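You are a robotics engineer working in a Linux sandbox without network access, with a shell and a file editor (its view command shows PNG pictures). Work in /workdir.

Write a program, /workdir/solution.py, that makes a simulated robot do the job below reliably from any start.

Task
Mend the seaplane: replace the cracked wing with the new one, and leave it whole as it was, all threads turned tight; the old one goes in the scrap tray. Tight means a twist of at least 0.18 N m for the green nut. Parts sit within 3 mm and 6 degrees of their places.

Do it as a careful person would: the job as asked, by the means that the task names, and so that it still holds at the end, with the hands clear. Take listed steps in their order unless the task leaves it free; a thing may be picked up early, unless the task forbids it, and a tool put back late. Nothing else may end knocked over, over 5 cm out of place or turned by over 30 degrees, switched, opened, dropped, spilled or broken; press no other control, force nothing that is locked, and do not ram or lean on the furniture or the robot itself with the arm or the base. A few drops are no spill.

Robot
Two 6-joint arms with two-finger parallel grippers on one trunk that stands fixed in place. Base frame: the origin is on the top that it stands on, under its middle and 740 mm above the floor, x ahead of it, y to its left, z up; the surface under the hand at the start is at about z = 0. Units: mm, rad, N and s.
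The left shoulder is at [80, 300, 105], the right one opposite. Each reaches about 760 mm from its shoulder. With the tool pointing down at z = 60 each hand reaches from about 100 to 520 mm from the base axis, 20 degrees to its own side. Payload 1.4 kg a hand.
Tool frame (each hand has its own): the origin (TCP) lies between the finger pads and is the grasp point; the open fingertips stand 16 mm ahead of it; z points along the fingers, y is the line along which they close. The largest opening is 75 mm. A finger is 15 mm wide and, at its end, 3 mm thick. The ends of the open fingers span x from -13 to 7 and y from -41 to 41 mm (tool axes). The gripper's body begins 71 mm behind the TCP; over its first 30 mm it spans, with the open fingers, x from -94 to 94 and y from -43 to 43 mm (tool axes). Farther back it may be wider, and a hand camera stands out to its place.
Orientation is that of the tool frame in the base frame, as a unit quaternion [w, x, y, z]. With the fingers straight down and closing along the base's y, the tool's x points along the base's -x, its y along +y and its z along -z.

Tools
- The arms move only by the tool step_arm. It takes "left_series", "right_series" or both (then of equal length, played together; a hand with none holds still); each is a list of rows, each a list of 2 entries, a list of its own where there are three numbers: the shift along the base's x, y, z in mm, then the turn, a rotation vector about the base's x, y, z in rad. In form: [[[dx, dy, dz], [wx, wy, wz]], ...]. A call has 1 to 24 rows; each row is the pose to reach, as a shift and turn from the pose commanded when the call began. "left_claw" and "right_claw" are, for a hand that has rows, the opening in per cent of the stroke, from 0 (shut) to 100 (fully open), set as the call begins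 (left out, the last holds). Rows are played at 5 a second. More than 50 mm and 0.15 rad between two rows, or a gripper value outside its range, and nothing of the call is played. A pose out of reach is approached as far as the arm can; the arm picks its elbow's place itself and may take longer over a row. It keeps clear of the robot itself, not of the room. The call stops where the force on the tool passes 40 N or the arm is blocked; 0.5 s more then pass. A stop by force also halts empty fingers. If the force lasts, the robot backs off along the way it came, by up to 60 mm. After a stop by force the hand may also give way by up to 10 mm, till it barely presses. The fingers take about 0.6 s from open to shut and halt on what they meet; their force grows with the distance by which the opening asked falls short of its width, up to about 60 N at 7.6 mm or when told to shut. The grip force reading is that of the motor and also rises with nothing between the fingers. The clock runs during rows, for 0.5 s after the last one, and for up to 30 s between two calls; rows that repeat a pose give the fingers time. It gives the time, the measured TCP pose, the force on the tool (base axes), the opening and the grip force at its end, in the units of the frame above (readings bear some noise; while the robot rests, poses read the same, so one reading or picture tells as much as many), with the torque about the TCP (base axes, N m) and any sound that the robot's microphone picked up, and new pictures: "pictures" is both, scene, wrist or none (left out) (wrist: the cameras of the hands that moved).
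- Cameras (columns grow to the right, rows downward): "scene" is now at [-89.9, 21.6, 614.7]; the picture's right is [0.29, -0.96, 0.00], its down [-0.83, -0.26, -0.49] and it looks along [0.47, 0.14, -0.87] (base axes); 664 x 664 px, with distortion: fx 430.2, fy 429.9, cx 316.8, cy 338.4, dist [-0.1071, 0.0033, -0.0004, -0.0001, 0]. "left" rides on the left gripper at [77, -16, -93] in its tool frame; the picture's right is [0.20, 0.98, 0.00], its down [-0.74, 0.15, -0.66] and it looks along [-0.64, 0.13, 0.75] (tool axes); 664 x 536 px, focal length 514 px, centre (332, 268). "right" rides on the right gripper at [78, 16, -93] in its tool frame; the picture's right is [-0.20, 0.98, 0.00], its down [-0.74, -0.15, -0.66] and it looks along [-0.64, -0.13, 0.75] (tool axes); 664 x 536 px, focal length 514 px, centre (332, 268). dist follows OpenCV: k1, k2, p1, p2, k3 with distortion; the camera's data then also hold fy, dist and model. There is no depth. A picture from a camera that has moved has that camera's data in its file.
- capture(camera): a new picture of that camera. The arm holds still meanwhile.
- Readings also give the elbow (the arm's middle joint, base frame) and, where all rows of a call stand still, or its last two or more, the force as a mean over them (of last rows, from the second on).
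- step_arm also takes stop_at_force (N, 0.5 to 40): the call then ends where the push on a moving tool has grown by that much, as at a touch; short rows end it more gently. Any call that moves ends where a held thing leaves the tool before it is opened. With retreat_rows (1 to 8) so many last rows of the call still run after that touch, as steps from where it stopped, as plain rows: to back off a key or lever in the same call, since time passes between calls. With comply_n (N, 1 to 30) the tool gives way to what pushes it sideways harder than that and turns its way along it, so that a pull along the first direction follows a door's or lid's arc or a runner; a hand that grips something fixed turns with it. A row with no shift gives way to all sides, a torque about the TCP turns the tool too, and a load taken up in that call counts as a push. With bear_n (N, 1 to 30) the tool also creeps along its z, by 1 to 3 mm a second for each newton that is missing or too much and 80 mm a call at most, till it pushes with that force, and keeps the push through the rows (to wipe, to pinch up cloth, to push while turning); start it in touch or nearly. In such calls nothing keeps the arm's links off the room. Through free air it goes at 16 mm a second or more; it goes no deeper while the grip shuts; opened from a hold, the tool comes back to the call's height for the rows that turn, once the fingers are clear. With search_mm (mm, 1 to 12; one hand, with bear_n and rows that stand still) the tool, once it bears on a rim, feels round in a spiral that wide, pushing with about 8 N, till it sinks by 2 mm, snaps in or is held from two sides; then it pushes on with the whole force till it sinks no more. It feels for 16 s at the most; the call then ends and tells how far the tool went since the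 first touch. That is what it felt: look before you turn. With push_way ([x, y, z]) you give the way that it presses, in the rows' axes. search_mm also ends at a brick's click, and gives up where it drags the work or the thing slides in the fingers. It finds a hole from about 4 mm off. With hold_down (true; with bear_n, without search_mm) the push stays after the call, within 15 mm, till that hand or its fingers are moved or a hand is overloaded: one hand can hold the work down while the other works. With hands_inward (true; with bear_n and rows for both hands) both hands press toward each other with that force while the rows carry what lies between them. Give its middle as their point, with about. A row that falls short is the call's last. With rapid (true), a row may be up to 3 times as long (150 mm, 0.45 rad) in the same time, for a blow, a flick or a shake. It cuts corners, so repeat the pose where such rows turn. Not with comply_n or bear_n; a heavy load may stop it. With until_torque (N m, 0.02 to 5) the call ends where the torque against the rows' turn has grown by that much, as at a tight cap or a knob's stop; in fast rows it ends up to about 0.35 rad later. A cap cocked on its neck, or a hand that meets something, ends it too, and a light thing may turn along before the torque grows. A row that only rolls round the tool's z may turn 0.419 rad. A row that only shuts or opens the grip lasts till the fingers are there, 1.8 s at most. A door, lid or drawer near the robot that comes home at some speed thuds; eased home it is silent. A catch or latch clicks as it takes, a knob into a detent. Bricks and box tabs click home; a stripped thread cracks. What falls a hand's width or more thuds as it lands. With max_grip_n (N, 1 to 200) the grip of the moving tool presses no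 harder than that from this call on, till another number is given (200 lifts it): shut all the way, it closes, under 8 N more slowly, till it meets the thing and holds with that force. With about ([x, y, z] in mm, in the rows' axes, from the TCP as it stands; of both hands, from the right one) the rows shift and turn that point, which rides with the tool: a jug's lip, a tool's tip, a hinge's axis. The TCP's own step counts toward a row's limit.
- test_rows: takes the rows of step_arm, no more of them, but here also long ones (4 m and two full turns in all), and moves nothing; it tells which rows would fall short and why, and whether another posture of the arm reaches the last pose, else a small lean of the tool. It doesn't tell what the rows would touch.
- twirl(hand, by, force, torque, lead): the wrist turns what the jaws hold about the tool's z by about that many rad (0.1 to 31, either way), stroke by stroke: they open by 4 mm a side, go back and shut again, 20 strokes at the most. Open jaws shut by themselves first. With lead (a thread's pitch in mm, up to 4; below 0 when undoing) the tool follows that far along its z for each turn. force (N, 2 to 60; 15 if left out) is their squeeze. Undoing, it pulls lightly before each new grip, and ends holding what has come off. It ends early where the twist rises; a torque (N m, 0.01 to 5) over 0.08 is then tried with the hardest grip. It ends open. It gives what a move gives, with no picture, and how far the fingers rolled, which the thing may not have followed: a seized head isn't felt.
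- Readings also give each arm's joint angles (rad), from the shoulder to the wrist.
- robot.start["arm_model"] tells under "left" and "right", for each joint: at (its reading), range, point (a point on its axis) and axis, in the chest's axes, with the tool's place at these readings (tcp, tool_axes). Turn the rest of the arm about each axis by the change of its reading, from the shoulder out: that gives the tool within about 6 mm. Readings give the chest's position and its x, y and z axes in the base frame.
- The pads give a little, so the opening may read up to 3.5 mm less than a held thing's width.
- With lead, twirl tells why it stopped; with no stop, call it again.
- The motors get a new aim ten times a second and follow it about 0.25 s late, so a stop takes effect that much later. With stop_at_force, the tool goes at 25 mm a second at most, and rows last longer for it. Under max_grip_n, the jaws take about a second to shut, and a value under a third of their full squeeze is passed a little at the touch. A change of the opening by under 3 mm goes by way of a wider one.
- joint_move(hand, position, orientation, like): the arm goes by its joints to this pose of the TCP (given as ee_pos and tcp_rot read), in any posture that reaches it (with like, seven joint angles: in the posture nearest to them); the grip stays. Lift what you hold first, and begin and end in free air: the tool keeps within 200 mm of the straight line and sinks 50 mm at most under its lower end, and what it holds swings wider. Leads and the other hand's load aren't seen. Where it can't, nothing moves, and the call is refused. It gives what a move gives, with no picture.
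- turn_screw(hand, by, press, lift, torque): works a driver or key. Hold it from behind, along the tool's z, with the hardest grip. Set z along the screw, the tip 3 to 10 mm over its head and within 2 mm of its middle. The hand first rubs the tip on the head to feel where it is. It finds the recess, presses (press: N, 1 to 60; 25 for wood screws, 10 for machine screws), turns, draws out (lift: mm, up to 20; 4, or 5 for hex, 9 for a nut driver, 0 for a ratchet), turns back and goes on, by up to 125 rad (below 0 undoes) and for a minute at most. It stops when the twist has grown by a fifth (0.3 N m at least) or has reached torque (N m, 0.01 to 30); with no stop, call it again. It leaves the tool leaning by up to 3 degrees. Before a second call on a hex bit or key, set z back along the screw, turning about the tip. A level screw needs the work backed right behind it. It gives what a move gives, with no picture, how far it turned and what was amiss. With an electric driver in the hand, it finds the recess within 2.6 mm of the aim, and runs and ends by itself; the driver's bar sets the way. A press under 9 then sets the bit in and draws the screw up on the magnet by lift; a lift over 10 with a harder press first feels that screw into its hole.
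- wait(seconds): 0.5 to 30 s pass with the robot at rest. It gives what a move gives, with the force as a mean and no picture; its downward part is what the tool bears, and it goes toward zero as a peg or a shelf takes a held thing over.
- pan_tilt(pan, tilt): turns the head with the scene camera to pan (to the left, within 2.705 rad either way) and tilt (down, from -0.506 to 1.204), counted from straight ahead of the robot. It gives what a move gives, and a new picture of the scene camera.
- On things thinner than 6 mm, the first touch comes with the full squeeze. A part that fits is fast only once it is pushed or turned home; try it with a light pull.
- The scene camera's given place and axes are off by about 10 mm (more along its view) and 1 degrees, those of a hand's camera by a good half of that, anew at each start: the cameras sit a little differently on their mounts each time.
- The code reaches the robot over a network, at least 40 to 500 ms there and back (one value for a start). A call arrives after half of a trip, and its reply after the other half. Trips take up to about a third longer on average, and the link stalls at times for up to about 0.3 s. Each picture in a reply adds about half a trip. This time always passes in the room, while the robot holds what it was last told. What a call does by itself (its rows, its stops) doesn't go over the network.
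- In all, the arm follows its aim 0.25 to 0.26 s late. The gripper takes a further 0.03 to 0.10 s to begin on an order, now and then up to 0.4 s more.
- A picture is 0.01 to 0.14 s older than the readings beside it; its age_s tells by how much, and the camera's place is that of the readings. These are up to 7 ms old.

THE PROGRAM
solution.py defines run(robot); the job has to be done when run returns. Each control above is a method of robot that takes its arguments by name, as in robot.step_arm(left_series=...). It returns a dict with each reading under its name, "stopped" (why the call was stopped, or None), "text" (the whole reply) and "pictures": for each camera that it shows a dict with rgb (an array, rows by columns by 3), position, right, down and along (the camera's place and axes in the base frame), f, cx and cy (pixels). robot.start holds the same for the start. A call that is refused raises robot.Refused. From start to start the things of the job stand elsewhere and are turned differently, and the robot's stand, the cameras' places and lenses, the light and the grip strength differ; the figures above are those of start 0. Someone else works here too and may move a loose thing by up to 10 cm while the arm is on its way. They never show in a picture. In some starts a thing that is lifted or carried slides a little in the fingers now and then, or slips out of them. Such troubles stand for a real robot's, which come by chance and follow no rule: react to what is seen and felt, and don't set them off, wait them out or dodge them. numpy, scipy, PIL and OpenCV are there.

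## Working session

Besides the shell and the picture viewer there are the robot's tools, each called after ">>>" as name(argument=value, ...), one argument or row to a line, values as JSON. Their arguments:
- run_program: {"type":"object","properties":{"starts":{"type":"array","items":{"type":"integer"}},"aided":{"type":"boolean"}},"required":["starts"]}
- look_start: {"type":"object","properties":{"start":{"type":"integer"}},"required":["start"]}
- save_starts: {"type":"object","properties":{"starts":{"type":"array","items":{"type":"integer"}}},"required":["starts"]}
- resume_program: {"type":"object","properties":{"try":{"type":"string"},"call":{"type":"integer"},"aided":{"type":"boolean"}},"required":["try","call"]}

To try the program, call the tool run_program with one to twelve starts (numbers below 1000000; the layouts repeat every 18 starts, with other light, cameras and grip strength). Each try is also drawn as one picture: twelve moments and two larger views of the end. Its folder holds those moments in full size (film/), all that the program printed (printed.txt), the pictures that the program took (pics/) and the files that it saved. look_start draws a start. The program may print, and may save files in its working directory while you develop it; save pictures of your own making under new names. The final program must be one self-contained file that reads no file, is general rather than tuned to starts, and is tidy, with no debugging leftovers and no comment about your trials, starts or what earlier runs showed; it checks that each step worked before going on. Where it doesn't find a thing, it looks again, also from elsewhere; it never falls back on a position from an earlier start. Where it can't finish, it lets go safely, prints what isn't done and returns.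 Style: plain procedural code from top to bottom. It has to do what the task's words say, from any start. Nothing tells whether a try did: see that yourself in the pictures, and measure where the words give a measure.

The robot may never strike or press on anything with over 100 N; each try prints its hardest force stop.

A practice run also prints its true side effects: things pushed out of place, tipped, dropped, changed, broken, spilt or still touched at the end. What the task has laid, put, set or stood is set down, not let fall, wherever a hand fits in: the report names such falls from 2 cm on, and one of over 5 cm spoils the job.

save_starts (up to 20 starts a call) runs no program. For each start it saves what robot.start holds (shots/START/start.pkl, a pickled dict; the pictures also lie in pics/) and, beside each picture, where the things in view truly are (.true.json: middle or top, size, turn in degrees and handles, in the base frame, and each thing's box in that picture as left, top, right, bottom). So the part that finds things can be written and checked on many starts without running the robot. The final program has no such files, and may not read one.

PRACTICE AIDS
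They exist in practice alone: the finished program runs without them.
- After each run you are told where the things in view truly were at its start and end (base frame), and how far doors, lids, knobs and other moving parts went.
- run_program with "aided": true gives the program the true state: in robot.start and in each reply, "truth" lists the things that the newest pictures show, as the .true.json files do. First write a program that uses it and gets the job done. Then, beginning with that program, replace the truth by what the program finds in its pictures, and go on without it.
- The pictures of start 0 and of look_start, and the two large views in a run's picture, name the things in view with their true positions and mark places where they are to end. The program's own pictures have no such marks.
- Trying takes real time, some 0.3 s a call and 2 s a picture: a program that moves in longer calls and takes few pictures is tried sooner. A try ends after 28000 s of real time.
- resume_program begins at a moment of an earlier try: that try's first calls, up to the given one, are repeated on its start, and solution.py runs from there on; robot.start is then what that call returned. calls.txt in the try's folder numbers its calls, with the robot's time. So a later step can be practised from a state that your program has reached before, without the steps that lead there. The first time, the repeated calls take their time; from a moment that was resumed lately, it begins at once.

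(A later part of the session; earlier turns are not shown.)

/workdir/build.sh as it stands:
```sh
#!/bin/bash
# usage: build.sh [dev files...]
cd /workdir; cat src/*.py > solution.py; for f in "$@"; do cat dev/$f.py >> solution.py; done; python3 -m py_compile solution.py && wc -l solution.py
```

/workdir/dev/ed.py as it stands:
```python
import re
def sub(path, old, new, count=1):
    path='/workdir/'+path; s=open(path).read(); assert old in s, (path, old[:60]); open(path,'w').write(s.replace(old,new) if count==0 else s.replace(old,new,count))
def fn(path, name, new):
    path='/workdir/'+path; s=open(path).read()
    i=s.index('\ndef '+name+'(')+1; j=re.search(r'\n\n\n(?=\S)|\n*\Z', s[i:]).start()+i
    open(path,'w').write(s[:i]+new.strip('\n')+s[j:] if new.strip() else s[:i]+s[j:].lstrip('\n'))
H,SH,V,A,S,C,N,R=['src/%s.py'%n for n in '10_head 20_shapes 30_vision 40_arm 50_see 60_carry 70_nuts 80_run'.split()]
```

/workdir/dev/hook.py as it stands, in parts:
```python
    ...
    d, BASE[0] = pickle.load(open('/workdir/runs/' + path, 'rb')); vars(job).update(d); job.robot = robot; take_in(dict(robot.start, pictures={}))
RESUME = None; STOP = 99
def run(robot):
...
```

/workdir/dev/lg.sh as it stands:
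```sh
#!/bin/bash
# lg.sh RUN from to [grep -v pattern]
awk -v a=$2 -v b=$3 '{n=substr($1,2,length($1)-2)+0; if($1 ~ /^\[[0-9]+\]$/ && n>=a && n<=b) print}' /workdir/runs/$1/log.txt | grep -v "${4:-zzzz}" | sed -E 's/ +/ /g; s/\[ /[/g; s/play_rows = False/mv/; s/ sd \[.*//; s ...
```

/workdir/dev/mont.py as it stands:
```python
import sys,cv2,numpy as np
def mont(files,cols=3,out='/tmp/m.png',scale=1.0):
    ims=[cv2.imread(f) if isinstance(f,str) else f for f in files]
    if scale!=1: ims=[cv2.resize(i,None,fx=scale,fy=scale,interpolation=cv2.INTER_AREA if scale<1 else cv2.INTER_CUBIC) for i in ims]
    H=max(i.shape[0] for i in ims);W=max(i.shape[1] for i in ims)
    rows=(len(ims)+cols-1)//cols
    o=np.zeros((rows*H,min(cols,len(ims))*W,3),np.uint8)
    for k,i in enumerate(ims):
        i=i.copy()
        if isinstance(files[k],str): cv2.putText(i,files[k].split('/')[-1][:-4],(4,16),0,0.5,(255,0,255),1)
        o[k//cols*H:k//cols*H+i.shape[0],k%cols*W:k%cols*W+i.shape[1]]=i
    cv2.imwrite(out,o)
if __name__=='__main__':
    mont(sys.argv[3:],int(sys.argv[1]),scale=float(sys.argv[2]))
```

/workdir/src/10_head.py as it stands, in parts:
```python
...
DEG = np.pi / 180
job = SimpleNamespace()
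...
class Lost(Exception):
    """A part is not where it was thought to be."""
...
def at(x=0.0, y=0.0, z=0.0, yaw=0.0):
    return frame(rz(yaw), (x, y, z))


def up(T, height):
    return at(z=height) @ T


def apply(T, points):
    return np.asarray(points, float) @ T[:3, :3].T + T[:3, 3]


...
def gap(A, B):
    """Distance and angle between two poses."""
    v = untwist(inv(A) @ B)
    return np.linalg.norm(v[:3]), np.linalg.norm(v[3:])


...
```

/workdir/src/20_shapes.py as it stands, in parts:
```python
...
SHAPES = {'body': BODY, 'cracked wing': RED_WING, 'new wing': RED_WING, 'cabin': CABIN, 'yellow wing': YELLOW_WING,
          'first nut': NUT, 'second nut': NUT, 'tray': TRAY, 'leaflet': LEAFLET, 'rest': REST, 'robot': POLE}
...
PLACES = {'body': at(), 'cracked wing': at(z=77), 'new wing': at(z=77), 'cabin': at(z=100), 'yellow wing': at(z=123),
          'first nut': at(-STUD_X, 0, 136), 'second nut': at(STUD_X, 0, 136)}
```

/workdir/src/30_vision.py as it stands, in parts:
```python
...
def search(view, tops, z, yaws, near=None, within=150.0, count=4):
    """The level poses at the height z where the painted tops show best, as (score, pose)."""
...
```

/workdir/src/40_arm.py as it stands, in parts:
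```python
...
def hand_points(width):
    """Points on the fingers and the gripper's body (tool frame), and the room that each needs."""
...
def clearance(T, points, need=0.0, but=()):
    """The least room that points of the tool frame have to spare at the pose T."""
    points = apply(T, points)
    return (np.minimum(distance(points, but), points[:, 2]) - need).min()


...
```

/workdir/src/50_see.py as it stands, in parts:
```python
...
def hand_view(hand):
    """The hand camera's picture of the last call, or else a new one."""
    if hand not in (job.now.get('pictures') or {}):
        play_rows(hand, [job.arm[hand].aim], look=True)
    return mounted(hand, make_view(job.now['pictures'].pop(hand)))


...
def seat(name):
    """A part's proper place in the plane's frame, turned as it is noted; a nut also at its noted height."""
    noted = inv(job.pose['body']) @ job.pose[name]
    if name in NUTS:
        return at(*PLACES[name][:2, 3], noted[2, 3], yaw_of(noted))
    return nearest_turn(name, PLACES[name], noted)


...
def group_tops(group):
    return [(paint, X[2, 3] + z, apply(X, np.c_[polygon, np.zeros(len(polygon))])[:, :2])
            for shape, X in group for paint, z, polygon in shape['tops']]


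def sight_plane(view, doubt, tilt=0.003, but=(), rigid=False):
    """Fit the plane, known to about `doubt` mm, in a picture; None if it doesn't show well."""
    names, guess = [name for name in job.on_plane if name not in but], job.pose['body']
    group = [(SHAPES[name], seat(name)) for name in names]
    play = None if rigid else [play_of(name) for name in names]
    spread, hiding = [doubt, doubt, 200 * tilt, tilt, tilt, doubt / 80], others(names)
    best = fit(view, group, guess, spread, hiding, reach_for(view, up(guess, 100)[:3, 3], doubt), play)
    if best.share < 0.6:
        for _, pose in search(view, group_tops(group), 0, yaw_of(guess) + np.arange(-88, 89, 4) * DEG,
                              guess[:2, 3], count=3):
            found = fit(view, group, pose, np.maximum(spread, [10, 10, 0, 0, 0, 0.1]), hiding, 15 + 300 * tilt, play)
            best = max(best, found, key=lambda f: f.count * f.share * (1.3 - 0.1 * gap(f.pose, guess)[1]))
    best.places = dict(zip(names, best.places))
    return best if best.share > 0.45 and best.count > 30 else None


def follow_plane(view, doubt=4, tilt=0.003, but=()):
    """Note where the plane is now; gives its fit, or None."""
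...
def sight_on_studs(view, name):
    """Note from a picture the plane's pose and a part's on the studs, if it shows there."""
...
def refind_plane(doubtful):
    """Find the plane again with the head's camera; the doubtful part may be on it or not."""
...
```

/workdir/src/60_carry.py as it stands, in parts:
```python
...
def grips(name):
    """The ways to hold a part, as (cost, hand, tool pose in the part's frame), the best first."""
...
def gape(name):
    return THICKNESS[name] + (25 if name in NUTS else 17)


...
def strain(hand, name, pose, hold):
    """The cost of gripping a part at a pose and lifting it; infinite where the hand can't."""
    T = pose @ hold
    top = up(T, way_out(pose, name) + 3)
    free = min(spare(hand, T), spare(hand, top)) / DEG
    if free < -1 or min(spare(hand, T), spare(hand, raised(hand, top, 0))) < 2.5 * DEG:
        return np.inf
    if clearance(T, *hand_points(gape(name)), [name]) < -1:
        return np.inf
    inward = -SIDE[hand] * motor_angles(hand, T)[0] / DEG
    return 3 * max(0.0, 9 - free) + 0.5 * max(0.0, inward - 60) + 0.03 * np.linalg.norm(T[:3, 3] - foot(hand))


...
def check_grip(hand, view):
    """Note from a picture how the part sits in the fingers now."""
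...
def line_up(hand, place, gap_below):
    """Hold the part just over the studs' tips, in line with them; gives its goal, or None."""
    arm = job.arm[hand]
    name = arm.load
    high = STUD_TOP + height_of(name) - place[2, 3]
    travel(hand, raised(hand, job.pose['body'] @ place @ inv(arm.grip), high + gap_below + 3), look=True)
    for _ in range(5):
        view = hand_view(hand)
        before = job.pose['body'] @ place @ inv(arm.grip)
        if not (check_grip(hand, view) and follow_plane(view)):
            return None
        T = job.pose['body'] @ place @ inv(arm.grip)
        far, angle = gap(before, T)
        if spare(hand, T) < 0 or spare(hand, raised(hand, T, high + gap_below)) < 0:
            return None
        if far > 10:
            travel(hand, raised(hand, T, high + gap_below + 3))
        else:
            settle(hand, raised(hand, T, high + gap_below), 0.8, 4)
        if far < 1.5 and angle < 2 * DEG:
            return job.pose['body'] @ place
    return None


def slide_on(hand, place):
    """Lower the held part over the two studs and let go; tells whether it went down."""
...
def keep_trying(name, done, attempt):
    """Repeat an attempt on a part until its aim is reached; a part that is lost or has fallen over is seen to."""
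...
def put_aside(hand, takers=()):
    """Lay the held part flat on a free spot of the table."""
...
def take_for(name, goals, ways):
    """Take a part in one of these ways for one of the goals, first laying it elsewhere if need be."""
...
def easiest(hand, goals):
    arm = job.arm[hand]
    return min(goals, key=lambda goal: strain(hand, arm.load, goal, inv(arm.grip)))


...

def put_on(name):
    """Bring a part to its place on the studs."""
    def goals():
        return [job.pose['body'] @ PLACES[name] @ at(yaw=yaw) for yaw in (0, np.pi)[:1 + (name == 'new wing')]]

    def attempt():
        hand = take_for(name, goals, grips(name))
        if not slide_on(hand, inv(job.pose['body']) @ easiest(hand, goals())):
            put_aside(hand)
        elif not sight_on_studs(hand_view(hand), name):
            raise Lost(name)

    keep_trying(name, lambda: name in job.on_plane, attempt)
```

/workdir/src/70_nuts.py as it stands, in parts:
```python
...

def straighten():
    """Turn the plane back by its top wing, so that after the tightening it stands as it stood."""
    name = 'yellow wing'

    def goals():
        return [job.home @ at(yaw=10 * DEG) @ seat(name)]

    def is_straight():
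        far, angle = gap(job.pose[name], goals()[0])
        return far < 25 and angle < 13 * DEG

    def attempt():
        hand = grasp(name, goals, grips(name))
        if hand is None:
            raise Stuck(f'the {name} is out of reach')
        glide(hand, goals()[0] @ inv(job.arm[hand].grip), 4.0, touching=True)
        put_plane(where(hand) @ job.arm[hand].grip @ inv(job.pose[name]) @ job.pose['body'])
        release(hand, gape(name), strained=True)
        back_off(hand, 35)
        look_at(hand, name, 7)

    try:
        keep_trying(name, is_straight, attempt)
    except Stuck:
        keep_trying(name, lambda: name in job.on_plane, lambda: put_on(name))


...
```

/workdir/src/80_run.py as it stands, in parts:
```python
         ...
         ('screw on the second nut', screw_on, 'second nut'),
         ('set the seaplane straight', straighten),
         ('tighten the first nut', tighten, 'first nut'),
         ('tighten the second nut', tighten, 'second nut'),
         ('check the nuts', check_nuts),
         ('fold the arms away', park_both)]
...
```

```bash
cd /workdir && W=200 dev/lg.sh 023_start9 326 336; W=200 dev/lg.sh 023_start5 366 373; W=200 dev/lg.sh 023_start10 291 299 | grep -v fit
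```

```text
[326] mv n5 r [257.4 -19.7 146.8 123.2 5.8] F[-0.8 -1. -2.2] Mz 0.01 w47.0 err[-0.8 -1.3 -3.3 0.3] spare 7
[327] mv n5 r [258.2 -19.5 166. 123.2 5.7] F[0.9 1.1 -0.4] Mz -0.04 w47.0 err[-0. -1.1 -1.2 0.4] spare 3
[327] lay_down right [365. -265. 9. 0. 0.]
[328] TRUTH {'seaplane b': [(283, -3, 70, -57, 0)], 'cracked wi': [(365, -267, 54, 0, 0)]}
[328] mv n21 r [367.7 -264.4 66.6 -179.3 6.1] F[1. -0.4 0.1] Mz 0.00 w47.0 err[1.1 0.5 -0.6 0.4] spare 15
[328] fit#144 n1 r26 101=0.72 d [-0.9 0.2 0.9 0.1 0.1 0.1]
[328] check_grip = True 
[328] lower right [365. -265. 9. 0. 0.] (30,18,6,-2)
[329] mv n5 r [367.1 -265.3 50.7 -179.8 5.7] F[-0.3 0.1 0. ] Mz 0.00 w47.0 err[-0.5 -0.3 -0.5 0.2] spare 19
[330] mv n5 r [366.4 -265.3 39.1 -179.9 5.7] F[0.2 0.4 -0.2] Mz 0.05 w47.0 err[-1.2 -0.3 -0.2 0.2] spare 21
[331] mv n5 r [366.9 -265.3 26.8 -179.9 5.6] F[1. 0.3 -0.5] Mz 0.01 w47.0 err[-0.6 -0.3 -0.5 0.3] spare 24
[332] mv n5 r [366.1 -265.3 21.9 180. 5.7] F[0.4 0. 1. ] Mz 0.01 w47.0 err[-1.5 -0.3 2.7 0.3] spare 25
[333] mv n3 r [365.2 -265.6 21.7 -179.9 6.1] F[-0.8 0.3 0.5] Mz 0.02 w65.4 err[-2.4 -0.6 2.5 0.3] spare 25
[334] mv n3 r [364.3 -265.8 55.7 -179.9 6. ] F[-0.3 0. -0.6] Mz -0.03 w65.4 err[-0.9 -0.3 -1. 0.2] spare 17
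[335] TRUTH {'cracked wi': [(362, -261, 9, 0, 0)], 'scrap tray': [(355, -264, 14, -90, 0)]}
[335] mv n1 r [364.4 -265.8 55.6 -179.9 6. ] F[0.2 -0.7 0.4] Mz -0.02 w65.4 err[0.1 -0. -0.1 0. ] spare 18
[335] fit#145 n1 r28 115=0.78 d [-3. 4.8 1.1 0.1 0. -0. ]
[335] sight_part = True 
[335] look_at = 5.79 
[336] mv n11 r [294.4 -460.2 188.1 139.5 25.7] F[-0.9 0.4 -1.8] Mz 0.02 w65.4 err[1.2 1.5 -2.5 0.4] spare 23
[366] mv n4 l [223.1 173.4 33.7 -178.6 24.2] F[-0.2 0.6 0.9] Mz 0.00 w65.5 err[-0.7 -0.2 -0.3 0.2] spare 32
[367] mv n3 l [222.9 174.6 31.6 -178.7 24.2] F[-0.8 0.4 1.3] Mz -0.01 w47.0 err[-0.3 1.2 -2.2 0.5] spare 32
[367] close_on = True l [222.9 174.6 31.6 -178.7 24.2] F[-0.8 0.4 1.3] Mz -0.01 w47.0
[367] lift_free left new wing 45.00
[368] mv n1 l [221. 174.6 38.4 -178.9 23.9] F[0.1 0.2 -0.5] Mz 0.01 w47.0 err[-1.9 1.1 -2.1 0.5] spare 33
[369] mv n5 l [221.2 174.3 75.3 -179.1 24. ] F[-0.7 0.1 -2.7] Mz 0.01 w47.0 err[-1.7 0.7 -1.3 0.5] spare 35
[369] slide_on left [-0. 0. 77. 0. 0.]
[369] line_up left [-0. 0. 77. 0. 0.] 6
[371] TRUTH {'new wing': [(296, -13, 150, -98, 1)]}
[371] mv n27 l [297.8 -5.3 162.6 81.2 23.9] F[-0.8 0.7 -0.8] Mz 0.00 w47.0 err[-2.1 0.7 -3.3 0.7] spare 15
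[371] fit#157 n1 r28 117=0.80 d [0.1 -0.3 0.1 0. -0.1 0.3]
[371] check_grip = True 
[371] fit#158 n1 r30 25=0.83 d [0.3 -0.1 -0.1 -0. -0. -0. ]
[371] line_up left [-0. 0. 77. 0. 0.] 6
[372] TRUTH {'new wing': [(299, -12, 153, -98, 0)]}
[372] mv n2 l [300.8 -4.7 165.3 80.9 24. ] F[-0.5 0.8 -1.2] Mz 0.03 w47.0 err[0.6 1.4 -0.4 0.1] spare 15
[372] fit#159 n1 r28 115=0.78 d [-0. -0. -0. 0. -0. -0.]
[372] check_grip = True 
[372] fit#160 n1 r29 27=0.84 d [0.6 0.3 -0.1 -0. 0. -0.2]
[372] line_up left [-0. 0. 77. 0. 0.] 6
[373] TRUTH {'new wing': [(301, -14, 155, -98, 0)]}
[373] mv n2 l [302.9 -7.1 167.3 81. 24.3] F[-3.1 1.7 -1.9] Mz 0.01 w47.0 err[2.7 -1. 1.6 0.5] spare 15
[373] fit#161 n1 r28 112=0.77 d [0. 0. -0. -0. 0. 0.]
[373] check_grip = True 
[373] fit#162 n1 r29 27=0.84 d [0.3 0.5 -0.1 -0. 0. -0. ]
[373] line_up left [-0. 0. 77. 0. 0.] 6
[291] mv n5 r [160.6 20.2 167.1 -87.2 11.8] F[-0.9 -0.8 -1.3] Mz 0.05 w47.4 err[0.4 -0.3 -0.7 0.1] spare 14
[291] lay_down right [345. -272.5 9. 180. 0. ]
[292] TRUTH {'cracked wi': [(361, -264, 54, -180, 0)]}
[292] mv n22 r [339.9 -271.8 66.9 -179.6 11.8] F[-1. -0.3 -0.2] Mz 0.01 w47.4 err[-1.1 0.7 -0.9 0.3] spare 40
[292] check_grip = True 
[292] lower right [345. -272.5 9. 180. 0. ] (30,18,6,-2)
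[293] mv n5 r [341.7 -273. 51.1 -180. 11.6] F[1.1 -0.1 -0.5] Mz -0.02 w47.4 err[-0.4 -0.5 -0.2 0.1] spare 44
[294] mv n5 r [341.2 -273. 39. 179.8 11.5] F[0.3 0.7 0. ] Mz -0.01 w47.4 err[-0.9 -0.5 -0.4 0.2] spare 46
[295] mv n5 r [341.6 -272.9 27.5 179.8 11.7] F[0. 0. 0.] Mz -0.04 w47.4 err[-0.5 -0.4 0.1 0.2] spare 49
[296] mv n4 r [341.1 -273.1 21.7 179.8 11.5] F[0.2 -0.4 4.7] Mz -0.02 w47.4 err[-1.1 -0.6 2.3 0.2] spare 51
[297] mv n3 r [341. -273. 22. 179.8 11.6] F[0.4 0.9 1.7] Mz 0.01 w65.2 err[-1.1 -0.4 2.7 0.2] spare 51
[298] mv n3 r [341.5 -272.7 56.3 179.8 11.7] F[-0.7 -0.2 -1.2] Mz -0.03 w65.2 err[0.7 0.2 -0.7 0.1] spare 42
[299] TRUTH {'cracked wi': [(362, -272, 9, 180, 0)], 'scrap tray': [(355, -277, 14, -90, 0)]}
[299] mv n1 r [341.6 -272.8 56.3 179.9 11.7] F[0.8 0.3 -0.2] Mz -0.01 w65.2 err[0.1 -0.1 0. 0.1] spare 43
[299] sight_part = True 
[299] look_at = 7.24 
```

```bash
cd /workdir && python3 dev/mont.py 2 1 runs/023_start5/f158.jpg runs/023_start5/f160.jpg; grep -h -A1 "check_grip = True" runs/023_start{6,9,10,11,13,14}/log.txt runs/020_*/log.txt | grep "fit#" | awk '{print $3,$5}' | sort | awk '{printf "%s:%s ", $1,$2} END {print ""}' | cut -c1-2500
```

```text
n1:33/38=0.87 n1:34/40=0.85 n1:35/39=0.90 n1:36/40=0.90 n1:41/52=0.79 n1:45/56=0.80 n1:47/55=0.85 n1:47/57=0.82 n1:47=0.78 n1:48=0.86 n1:49=0.75 n1:50/66=0.76 n1:50=0.88 n1:53/63=0.84 n1:59/68=0.87 n1:60/80=0.75 n1:62=0.87 n1:65=0.90 n1:66=0.80 n1:69/77=0.90 n1:73=0.86 n1:74=0.89 n1:76=0.85 n1:79/91=0.87 n1:85=0.88 n1:88=0.89 n2:27/30=0.90 n2:28/30=0.93 n2:29/29=1.00 n2:30/30=1.00 n2:30/30=1.00 n2:30/31=0.97 n2:30/35=0.86 n2:32/37=0.86 n2:34/34=1.00 n2:34/38=0.89 n2:36/38=0.95 n2:42=0.81 n2:42=0.89 n2:53/59=0.90 n2:55/67=0.82 n2:55=0.89 n2:56/64=0.88 n2:56=0.90 n2:57/64=0.89 n2:61/66=0.92 n2:61/67=0.91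 n2:64/69=0.93 n2:68=0.89 n2:69=0.87 n2:72=0.90 n2:73=0.90 n2:74/82=0.90 n2:83/108=0.77 n2:84/108=0.78 n2:85=0.89 n3:39/51=0.76 n3:42/54=0.78 n3:43/55=0.78 n3:44/52=0.85 n3:45/64=0.70 n3:47/60=0.78 n3:50/57=0.88 n3:51/65=0.78 n3:51=0.81 n3:51=0.85 n3:51=0.89 n3:54/69=0.78 n3:56=0.88 n3:58=0.89 n3:62/75=0.83 n3:65/74=0.88 n3:69/78=0.88 n3:70=0.89 n3:71=0.88 n3:72=0.89 n3:73=0.88 n3:75/87=0.86 n3:75/88=0.85 n3:77/81=0.95 n3:78/89=0.88 n3:88=0.89 n4:100/107=0.93 n4:105/114=0.92 n4:140/184=0.76 n4:154/172=0.90 n4:159=0.92 n4:161/196=0.82 n4:169=0.84 n4:202/281=0.72 n4:203/282=0.72 n4:225/282=0.80 n4:237/284=0.83 n4:255=0.90 n4:263=0.84 n4:263=0.90 n4:282=0.82 n4:314=0.87 n4:319=0.90 n4:93/157=0.59 n5:152=0.82 n5:161/311=0.52 n5:217/315=0.69 n5:226/323=0.70 n5:237=0.78 n5:251=0.82 n5:286=0.90 n5:291=0.77 n5:308=0.89 n5:340=0.92 n5:354=0.90 
```

View /tmp/m.png

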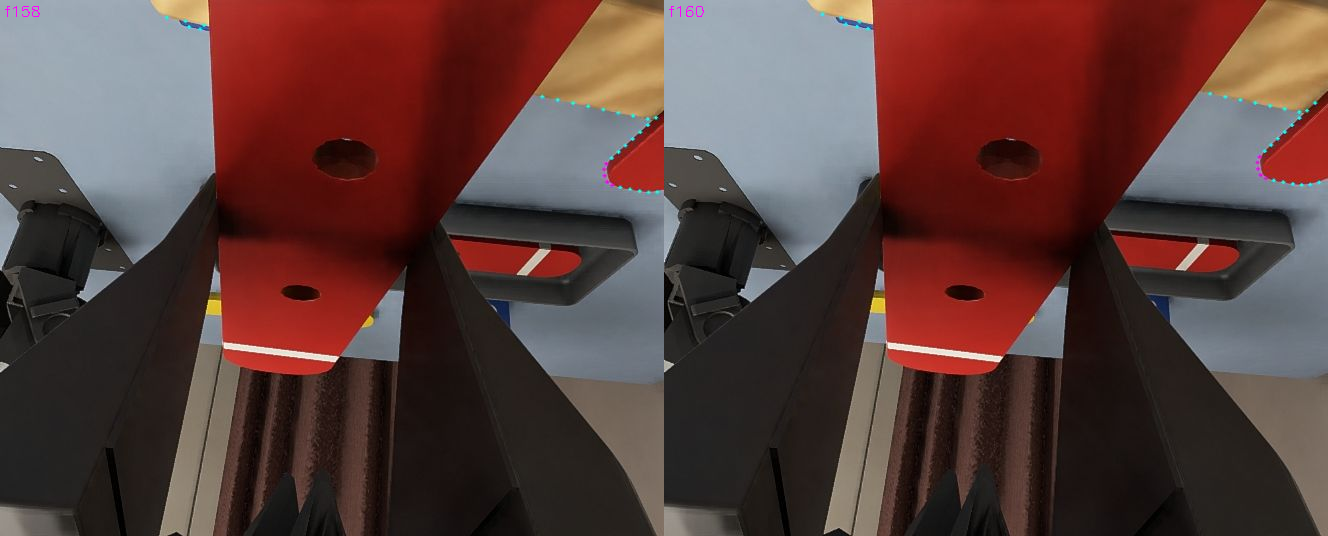

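```bash
cd /workdir && for d in runs/023_start{6,9,10,11,13,14} runs/020_start*; do echo -n "$d: "; awk '/=====/{k=$3} /line_up (left|right)/{c[k]++} END{for(i=7;i<=11;i++) printf "%d ", c[i]; print ""}' $d/log.txt; done
```

```text
runs/023_start6: 1 1 2 1 1 
runs/023_start9: 1 1 2 1 1 
runs/023_start10: 1 1 1 1 1 
runs/023_start11: 1 1 1 1 1 
runs/023_start13: 2 1 1 1 1 
runs/023_start14: 1 1 1 1 1 
runs/020_start0: 1 1 1 1 1 
runs/020_start1: 1 1 1 0 0 
runs/020_start12: 1 2 1 1 0 
runs/020_start15: 1 1 1 1 0 
runs/020_start16: 1 7 4 1 0 
runs/020_start17: 1 1 1 1 1 
runs/020_start2: 4 1 1 1 0 
runs/020_start3: 1 1 1 1 0 
```

```bash
cd /workdir && cp -r src dev/src_023 && cat > /tmp/e.py <<'EOF'
exec(open('/workdir/dev/ed.py').read())
sub(S, """    if best.share < 0.6:
        for _, pose in search(view, group_tops(group), 0,""", """    agrees = best.share > 0.7 and best.count > 15
    if best.share < 0.6:
        for _, pose in search(view, group_tops(group), 0,""")
sub(S, "    return best if best.share > 0.45 and best.count > 30 else None", "    return best if agrees or (best.share > 0.45 and best.count > 30) else None")
sub(C, """    if clearance(T, *hand_points(gape(name)), [name]) < -1:
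        return np.inf
""", """    sunk = max(0.0, -apply(pose, SHAPES[name]['points'])[:, 2].min())
    if clearance(up(T, sunk), *hand_points(gape(name)), [name]) < -1:
        return np.inf
""")
sub(C, """        if not (check_grip(hand, view) and follow_plane(view)):
            return None
""", """        if not check_grip(hand, view):
            return None
        if not follow_plane(view):
            refind_plane(name)
            return None
""")
fn(C, 'put_on', '''
def put_on(name):
    """Bring a part to its place on the studs. After a miss, another way of holding it is preferred."""
    missed = []

    def goals():
        return [job.pose['body'] @ PLACES[name] @ at(yaw=yaw) for yaw in (0, np.pi)[:1 + (name == 'new wing')]]

    def misses(hand, hold):
        return sum(hand == other and np.less(gap(hold @ grip, at()), (25, 1)).all() for other, grip in missed)

    def attempt():
        ways = [(cost + 40 * misses(hand, hold), hand, hold) for cost, hand, hold in grips(name)]
        hand = take_for(name, goals, sorted(ways, key=lambda way: way[0]))
        if not slide_on(hand, inv(job.pose['body']) @ easiest(hand, goals())):
            missed.append((hand, job.arm[hand].grip))
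            put_aside(hand)
        elif not sight_on_studs(hand_view(hand), name):
            raise Lost(name)

    keep_trying(name, lambda: name in job.on_plane, attempt)
''')
sub(N, '''def straighten():
    """Turn the plane back by its top wing, so that after the tightening it stands as it stood."""
    name = 'yellow wing'

    def goals():
        return [job.home @ at(yaw=10 * DEG) @ seat(name)]
''', '''def straighten(ahead, within):
    """Turn the plane by its top wing to stand as it stood, or `ahead` of that by what tightening will turn it."""
    name = 'yellow wing'

    def goals():
        return [job.home @ at(yaw=ahead) @ seat(name)]
''')
sub(N, "return far < 25 and angle < 13 * DEG", "return far < 25 and angle < within")
sub(R, "('set the seaplane straight', straighten),", "('turn the seaplane back', straighten, 12 * DEG, 9 * DEG),")
sub(R, "         ('check the nuts', check_nuts),", "         ('set the seaplane straight', straighten, 0, 22 * DEG),\n         ('check the nuts', check_nuts),")
EOF
python3 /tmp/e.py && sed -i "s/^RESUME = None; STOP = 99/RESUME = ('023_start4', 9); STOP = 10/" dev/hook.py && ./build.sh hook && grep "=====" runs/023_start4/log.txt runs/023_start5/log.txt | tail -12
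```

```text
2103 solution.py
runs/023_start4/log.txt:[317] ===== 6 gather sim 655.6 real 831
runs/023_start4/log.txt:[317] ===== 7 put_on new wing sim 655.6 real 831
runs/023_start4/log.txt:[341] ===== 8 put_on cabin sim 695.4 real 865
runs/023_start4/log.txt:[373] ===== 9 put_on yellow wing sim 743.9 real 909
runs/023_start5/log.txt:[0] ===== 0 survey sim 0.0 real 0
runs/023_start5/log.txt:[25] ===== 1 take_apart first nut sim 94.6 real 155
runs/023_start5/log.txt:[159] ===== 2 take_apart second nut sim 404.2 real 502
runs/023_start5/log.txt:[303] ===== 3 take_apart yellow wing sim 741.5 real 840
runs/023_start5/log.txt:[320] ===== 4 take_apart cabin sim 781.1 real 875
runs/023_start5/log.txt:[339] ===== 5 scrap cracked wing sim 825.2 real 911
runs/023_start5/log.txt:[363] ===== 6 gather sim 879.7 real 950
runs/023_start5/log.txt:[363] ===== 7 put_on new wing sim 879.7 real 950
```

>>> resume_program(
  try="023_start4",
  call=373,
  aided=true,
)

```text
start 4: the program ran to its end; ended at 778 s after 26 calls; force stops 2, the hardest at 40 N; side effects: none; picture: runs/024_start4/film.png
truly, at the start (base frame, mm): seaplane body middle [233.0, -64.0, 70.0], turned -126.0 degrees; new wing middle [189.0, 152.0, 19.0], turned 7.0 degrees; cabin block middle [206.0, -45.0, 100.0], turned -126.0 degrees; yellow wing middle [206.0, -45.0, 123.0], turned -126.0 degrees; green nut middle [226.0, -18.0, 136.0], turned -126.0 degrees; green nut middle [187.0, -71.0, 136.0], turned -126.0 degrees; cracked wing middle [206.0, -45.0, 77.0], turned -126.0 degrees; scrap top [305.0, -320.0, 4.0], turned -90.0 degrees; scrap tray middle [305.0, -320.0, 14.0], turned -90.0 degrees; wing rest middle [189.0, 152.0, 7.0], turned -83.0 degrees; seaplane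 leaflet middle [606.0, -68.0, 133.0], turned -89.0 degrees
truly, at the end (base frame, mm): seaplane body middle [230.0, -60.0, 70.0], turned -115.0 degrees; new wing middle [216.0, -50.0, 96.0], turned -113.0 degrees; cabin block middle [369.0, 22.0, 21.0], turned -52.0 degrees; yellow wing middle [200.0, -46.0, 123.0], turned -115.0 degrees; green nut middle [356.0, -206.0, 8.0], turned 149.0 degrees; green nut middle [435.0, -144.0, 8.0], turned -165.0 degrees; cracked wing middle [314.0, -318.0, 9.0], turned 179.0 degrees; scrap top [305.0, -320.0, 4.0], turned -90.0 degrees; wing rest middle [189.0, 152.0, 7.0], turned -83.0 degrees; scrap tray middle [305.0, -320.0, 14.0], turned -90.0 degrees; seaplane leaflet middle [606.0, -68.0, 133.0], turned -89.0 degrees
```

```bash
cd /workdir && grep -E "TRUTH|=====|!!|RAISED" runs/023_start4/log.txt | awk -F'[][]' '$2>=255' | cut -c1-230; echo; W=210 dev/lg.sh 024_start4 0 999 | head -90
```

```text
[259]     TRUTH {'green nut': [(356, -205, 8, 149, 0), (436, -145, 8, -152, 0)]}
[259] ===== 3 take_apart yellow wing sim 537.6 real 735
[260]     TRUTH {'green nut': [(356, -205, 8, 149, 0)]}
[267]  TRUTH {'yellow win': [(199, -47, 153, -114, 0)], 'green nut': [(356, -205, 8, 149, 0), (436, -145, 8, -152, 0)]}
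[268]   play_rows RAISED Lost('yellow wing')
[268]  lay_down RAISED Lost('yellow wing')
[268] put_aside RAISED Lost('yellow wing')
[272]   TRUTH {'yellow win': [(330, -444, 5, 179, 0)]}
[274] ===== 4 take_apart cabin sim 570.3 real 769
[285]  TRUTH {'cabin bloc': [(199, -49, 166, -114, 0)]}
[287]    TRUTH {'cabin bloc': [(151, -477, 62, 119, 0)]}
[294]     TRUTH {'cabin bloc': [(154, -481, 18, 119, 0)]}
[294] ===== 5 scrap cracked wing sim 613.0 real 799
[308]   TRUTH {'cracked wi': [(310, -318, 53, 179, 0)]}
[315]    TRUTH {'cracked wi': [(314, -316, 9, 179, 0)]}
[317] ===== 6 gather sim 655.6 real 831
[317] ===== 7 put_on new wing sim 655.6 real 831
[326]    TRUTH {'new wing': [(199, -49, 152, -115, 1)]}
[341]  TRUTH {'new wing': [(199, -47, 77, -115, 0)]}
[341] ===== 8 put_on cabin sim 695.4 real 865
[353]    TRUTH {'cabin bloc': [(197, -49, 166, -115, 0)]}
[356]    TRUTH {'cabin bloc': [(200, -48, 164, -115, 0)]}
[359]    TRUTH {'cabin bloc': [(198, -46, 164, -115, 0)]}
[373]  TRUTH {'cabin bloc': [(199, -47, 100, -115, 0)]}
[373] ===== 9 put_on yellow wing sim 743.9 real 909
[373] take_for RAISED Stuck('the yellow wing is out of reach')
[379] take_for RAISED Stuck('the yellow wing is out of reach')

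[373] ===== 9 put_on yellow wing sim 740.3 real 0
[373] take_for yellow wing . 
[373] take yellow wing . 
[373] grasp yellow wing . 
[373] choose_grip = (right,[1.7 -0. 14. -0. 6. ]) 
[374] !! step_arm None | stops so far: 2, the hardest at 40 N
[375] !! step_arm None | stops so far: 2, the hardest at 40 N
[375] TRUTH {'seaplane b': [(230, -60, 70, -115, 0)], 'new wing': [(216, -50, 96, -113, 90)], 'cabin bloc': [(369, 22, 21, -52, 90)], 'yellow win': [(335, -437, 5, 180, 0)], 'green nut': [(356, -206, 8, 149, 0)
[375] mv n25 r [324.5 -447.6 74.6 -179.7 7.2] F[0.1 -0.2 0.6] Mz -0.04 w64.7 err[-1.9 -3.6 9.8 1.4] spare 30
[375] fit#1 n1 r42 111=0.88 d [-3.8 -8.5 2.8 0.3 -0.4 1. ]
[375] sight_part = True 
[375] look_at = 10.47 
[376] !! step_arm None | stops so far: 2, the hardest at 40 N
[376] mv n6 r [331.4 -435.3 33.2 -179.6 5.8] F[-0.6 -0.4 0.4] Mz 0.01 w64.7 err[1. 0.2 2.9 0.3] spare 38
[376] fit#2 n1 r24 117=0.85 d [0. 0. 0.1 0.3 -0. -0.1]
[376] sight_part = True 
[376] look_at = 0.36 
[377] !! step_arm None | stops so far: 2, the hardest at 40 N
[377] mv n4 r [330.5 -435.3 18.9 -179.1 5.6] F[-0.4 0.1 1. ] Mz -0.01 w64.7 err[0.2 0.2 1. 0.4] spare 41
[378] !! step_arm None | stops so far: 2, the hardest at 40 N
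[378] mv n1 r [330.5 -435.6 17.8 -179.1 5.6] F[-0.8 0.3 -0.2] Mz 0.00 w64.7 err[0.1 -0.1 -0.1 0.3] spare 41
[379] !! step_arm None | stops so far: 2, the hardest at 40 N
[379] mv n3 r [330. -436. 17.5 -179.3 5.9] F[-0.3 0.4 0.3] Mz 0.00 w47.1 err[-0.4 -0.4 -0.2 0.5] spare 40
[379] close_on = True r [330. -436. 17.5 -179.3 5.9] F[-0.3 0.4 0.3] Mz 0.00 w47.1
[379] lift_free right yellow wing 45.00
[380] !! step_arm None | stops so far: 2, the hardest at 40 N
[380] mv n2 r [329.7 -435. 24.1 -179.2 5.5] F[0.1 -0.6 -1.3] Mz 0.03 w47.1 err[-0.3 0.4 -2.4 0.4] spare 39
[381] !! step_arm None | stops so far: 2, the hardest at 40 N
[381] mv n5 r [330.7 -435. 60.5 -179.1 5.5] F[1.7 -1.7 -1.7] Mz 0.02 w47.1 err[0.7 0.5 -2. 0.4] spare 31
[381] slide_on right [-0. 0. 123. -0. 0.]
[381] line_up right [-0. 0. 123. -0. 0.] 6
[382] !! step_arm None | stops so far: 2, the hardest at 40 N
[383] !! step_arm None | stops so far: 2, the hardest at 40 N
[383] TRUTH {'yellow win': [(198, -47, 152, -115, 0)]}
[383] mv n25 r [190.7 -45. 165.9 -113.6 6.4] F[-0.1 -0.5 -0.4] Mz 0.00 w47.1 err[-1.2 1.1 -1.7 0.2] spare 8
[383] fit#3 n1 r26 115=0.86 d [0.3 -0.1 -0.2 0.1 0.1 -0.1]
[383] check_grip = True 
[383] fit#4 n3 r26 80=0.87 d [-1.7 -0.4 0.1 -0. 0.1 -0.7]
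[384] !! step_arm None | stops so far: 2, the hardest at 40 N
[384] mv n1 r [192. -44.9 164.3 -114.2 5.7] F[-0.3 -1.4 -1.2] Mz 0.02 w47.1 err[-0.5 -0.7 -0.5 0.5] spare 9
[385] !! step_arm None | stops so far: 2, the hardest at 40 N
[385] mv n1 r [192.7 -44.3 164.4 -114.2 5.9] F[0.9 2. -0.2] Mz 0.02 w47.1 err[0.2 -0.1 -0.4 0.2] spare 9
[386] !! step_arm None | stops so far: 2, the hardest at 40 N
[386] TRUTH {'yellow win': [(200, -47, 151, -115, 0)]}
[386] mv n1 r [193. -44.5 164.2 -114.2 5.9] F[0.6 0.9 -0.2] Mz -0.01 w47.1 err[0.3 -0.2 -0.2 0.1] spare 9
[386] fit#5 n1 r26 114=0.85 d [-0. -0. 0. 0. -0. -0.]
[386] check_grip = True 
[386] fit#6 n3 r26 84=0.86 d [-0. -0.4 -0.1 -0. 0.1 0. ]
[387] !! step_arm None | stops so far: 2, the hardest at 40 N
[387] mv n1 r [193. -44.5 164.3 -114.4 6. ] F[0.9 0.4 0.5] Mz 0.05 w47.1 err[0.8 -0.5 -0.4 0.3] spare 9
[388] !! step_arm None | stops so far: 2, the hardest at 40 N
[388] mv n1 r [193. -44.5 164.4 -114.4 6. ] F[-0.2 1. -1.6] Mz -0.01 w47.1 err[0.8 -0.5 -0.3 0.3] spare 9
[389] !! step_arm None | stops so far: 2, the hardest at 40 N
[389] mv n1 r [192.1 -44.3 164.7 -114.3 6. ] F[1. 2.8 1.4] Mz -0.01 w47.1 err[-0. -0.2 -0.1 0.2] spare 9
[389] lower right [192.9 -42.3 123. -114.3 0. ] (25.50,23.00,20.00,16.00,9.00,2,-2)
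[390] !! step_arm None | stops so far: 2, the hardest at 40 N
[390] mv n2 r [192. -44.1 162.6 -114.1 6.3] F[0.7 1.5 0.2] Mz 0.04 w47.1 err[-0.1 -0.1 0.3 0.2] spare 9
[391] !! step_arm None | stops so far: 2, the hardest at 40 N
[391] mv n2 r [191.9 -44.2 160.2 -114.1 6.2] F[0.8 0.4 -0.6] Mz 0.01 w47.1 err[-0.2 -0.2 0.4 0.1] spare 10
[392] !! step_arm None | stops so far: 2, the hardest at 40 N
[392] mv n2 r [191.8 -44. 157.3 -113.9 6.3] F[0.3 1.7 0. ] Mz 0.01 w47.1 err[-0.4 -0. 0.5 0.3] spare 11
[393] !! step_arm None | stops so far: 2, the hardest at 40 N
[393] mv n3 r [192.1 -44.2 155.7 -113.9 6.7] F[-0.3 0.7 -0.2] Mz -0.01 w47.1 err[-0.1 -0.1 2.9 0.6] spare 12
[394] !! step_arm None | stops so far: 2, the hardest at 40 N
[394] mv n4 r [192.4 -43.3 148.3 -114. 6.7] F[0.4 0.2 -1.3] Mz 0.01 w47.1 err[0.2 0.7 2.6 0.6] spare 13
[395] !! step_arm None | stops so far: 2, the hardest at 40 N
[395] mv n4 r [192.2 -44.1 140.6 -114. 6.4] F[0.7 1.2 0.2] Mz 0.02 w47.1 err[-0. -0. 1.8 0.3] spare 15
[396] !! step_arm None | stops so far: 2, the hardest at 40 N
[396] mv n3 r [192.1 -43.8 138.7 -113.9 6.5] F[1.3 2. 1.9] Mz -0.01 w47.1 err[-0.1 0.2 3.9 0.4] spare 16
[397] !! step_arm None | stops so far: 2, the hardest at 40 N
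[397] mv n3 r [191.6 -44.2 136.5 -114. 6.4] F[1.1 0.7 0.6] Mz 0.04 w65.4 err[-0.6 -0.2 1.7 0.3] spare 16
[398] !! step_arm None | stops so far: 2, the hardest at 40 N
[398] mv n3 r [191.2 -44.9 168.2 -113.8 6.7] F[-1.2 -0.3 -0.5] Mz 0.00 w65.4 err[-0.3 -0.7 1.7 0.4] spare 9
[399] !! step_arm None | stops so far: 2, the hardest at 40 N
[399] TRUTH {'new wing': [(216, -50, 96, -113, 91)], 'yellow win': [(200, -46, 123, -115, 9)]}
[399] mv n1 r [191.3 -44.9 168.1 -113.8 6.7] F[-0.2 -0.4 -1. ] Mz -0.02 w65.4 err[0.1 -0. -0.1 0. ] spare 9
[399] fit#7 n3 r32 117=0.85 d [0.1 -0.2 0.1 -0.1 0.1 0.1]
[399] fit#8 n1 r10 82=0.66 d [1.1 0. 0.4 1. 0.3 -0. ]
[399] sight_on_studs = True AT [1.1 0. 123. -0. 0. ] z 123.00 drift [4.2 -5.6 0. 11.1 0. ]
[399] END real 30 cpu 2 sim 778.1
```

View /workdir/runs/024_start4/film.png

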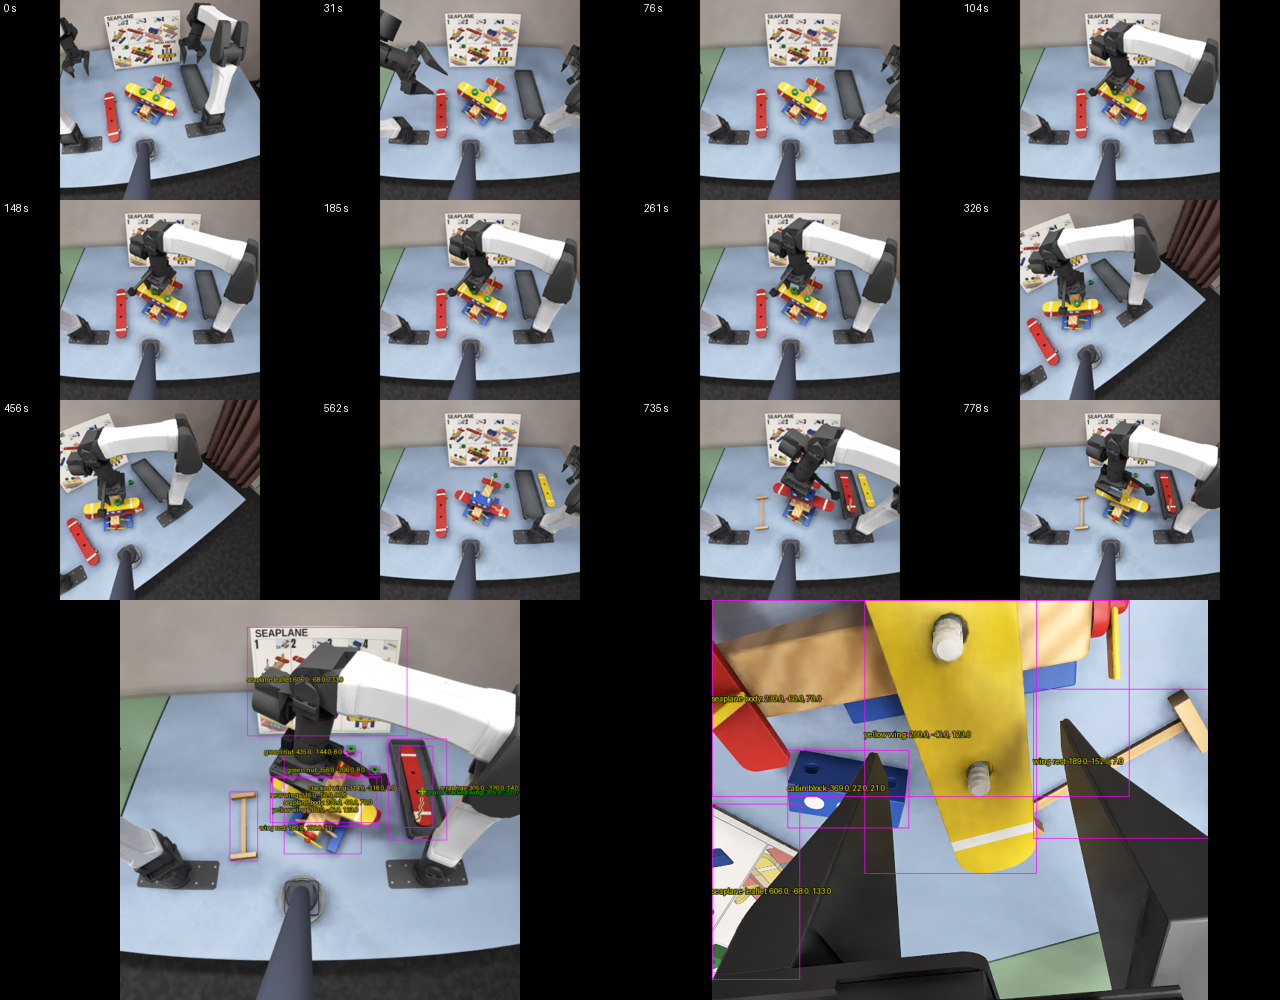

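```bash
cd /workdir && sed -i "s/^RESUME = .*/RESUME = None; STOP = 99/" dev/hook.py && ./build.sh hook
```

```text
2103 solution.py
```

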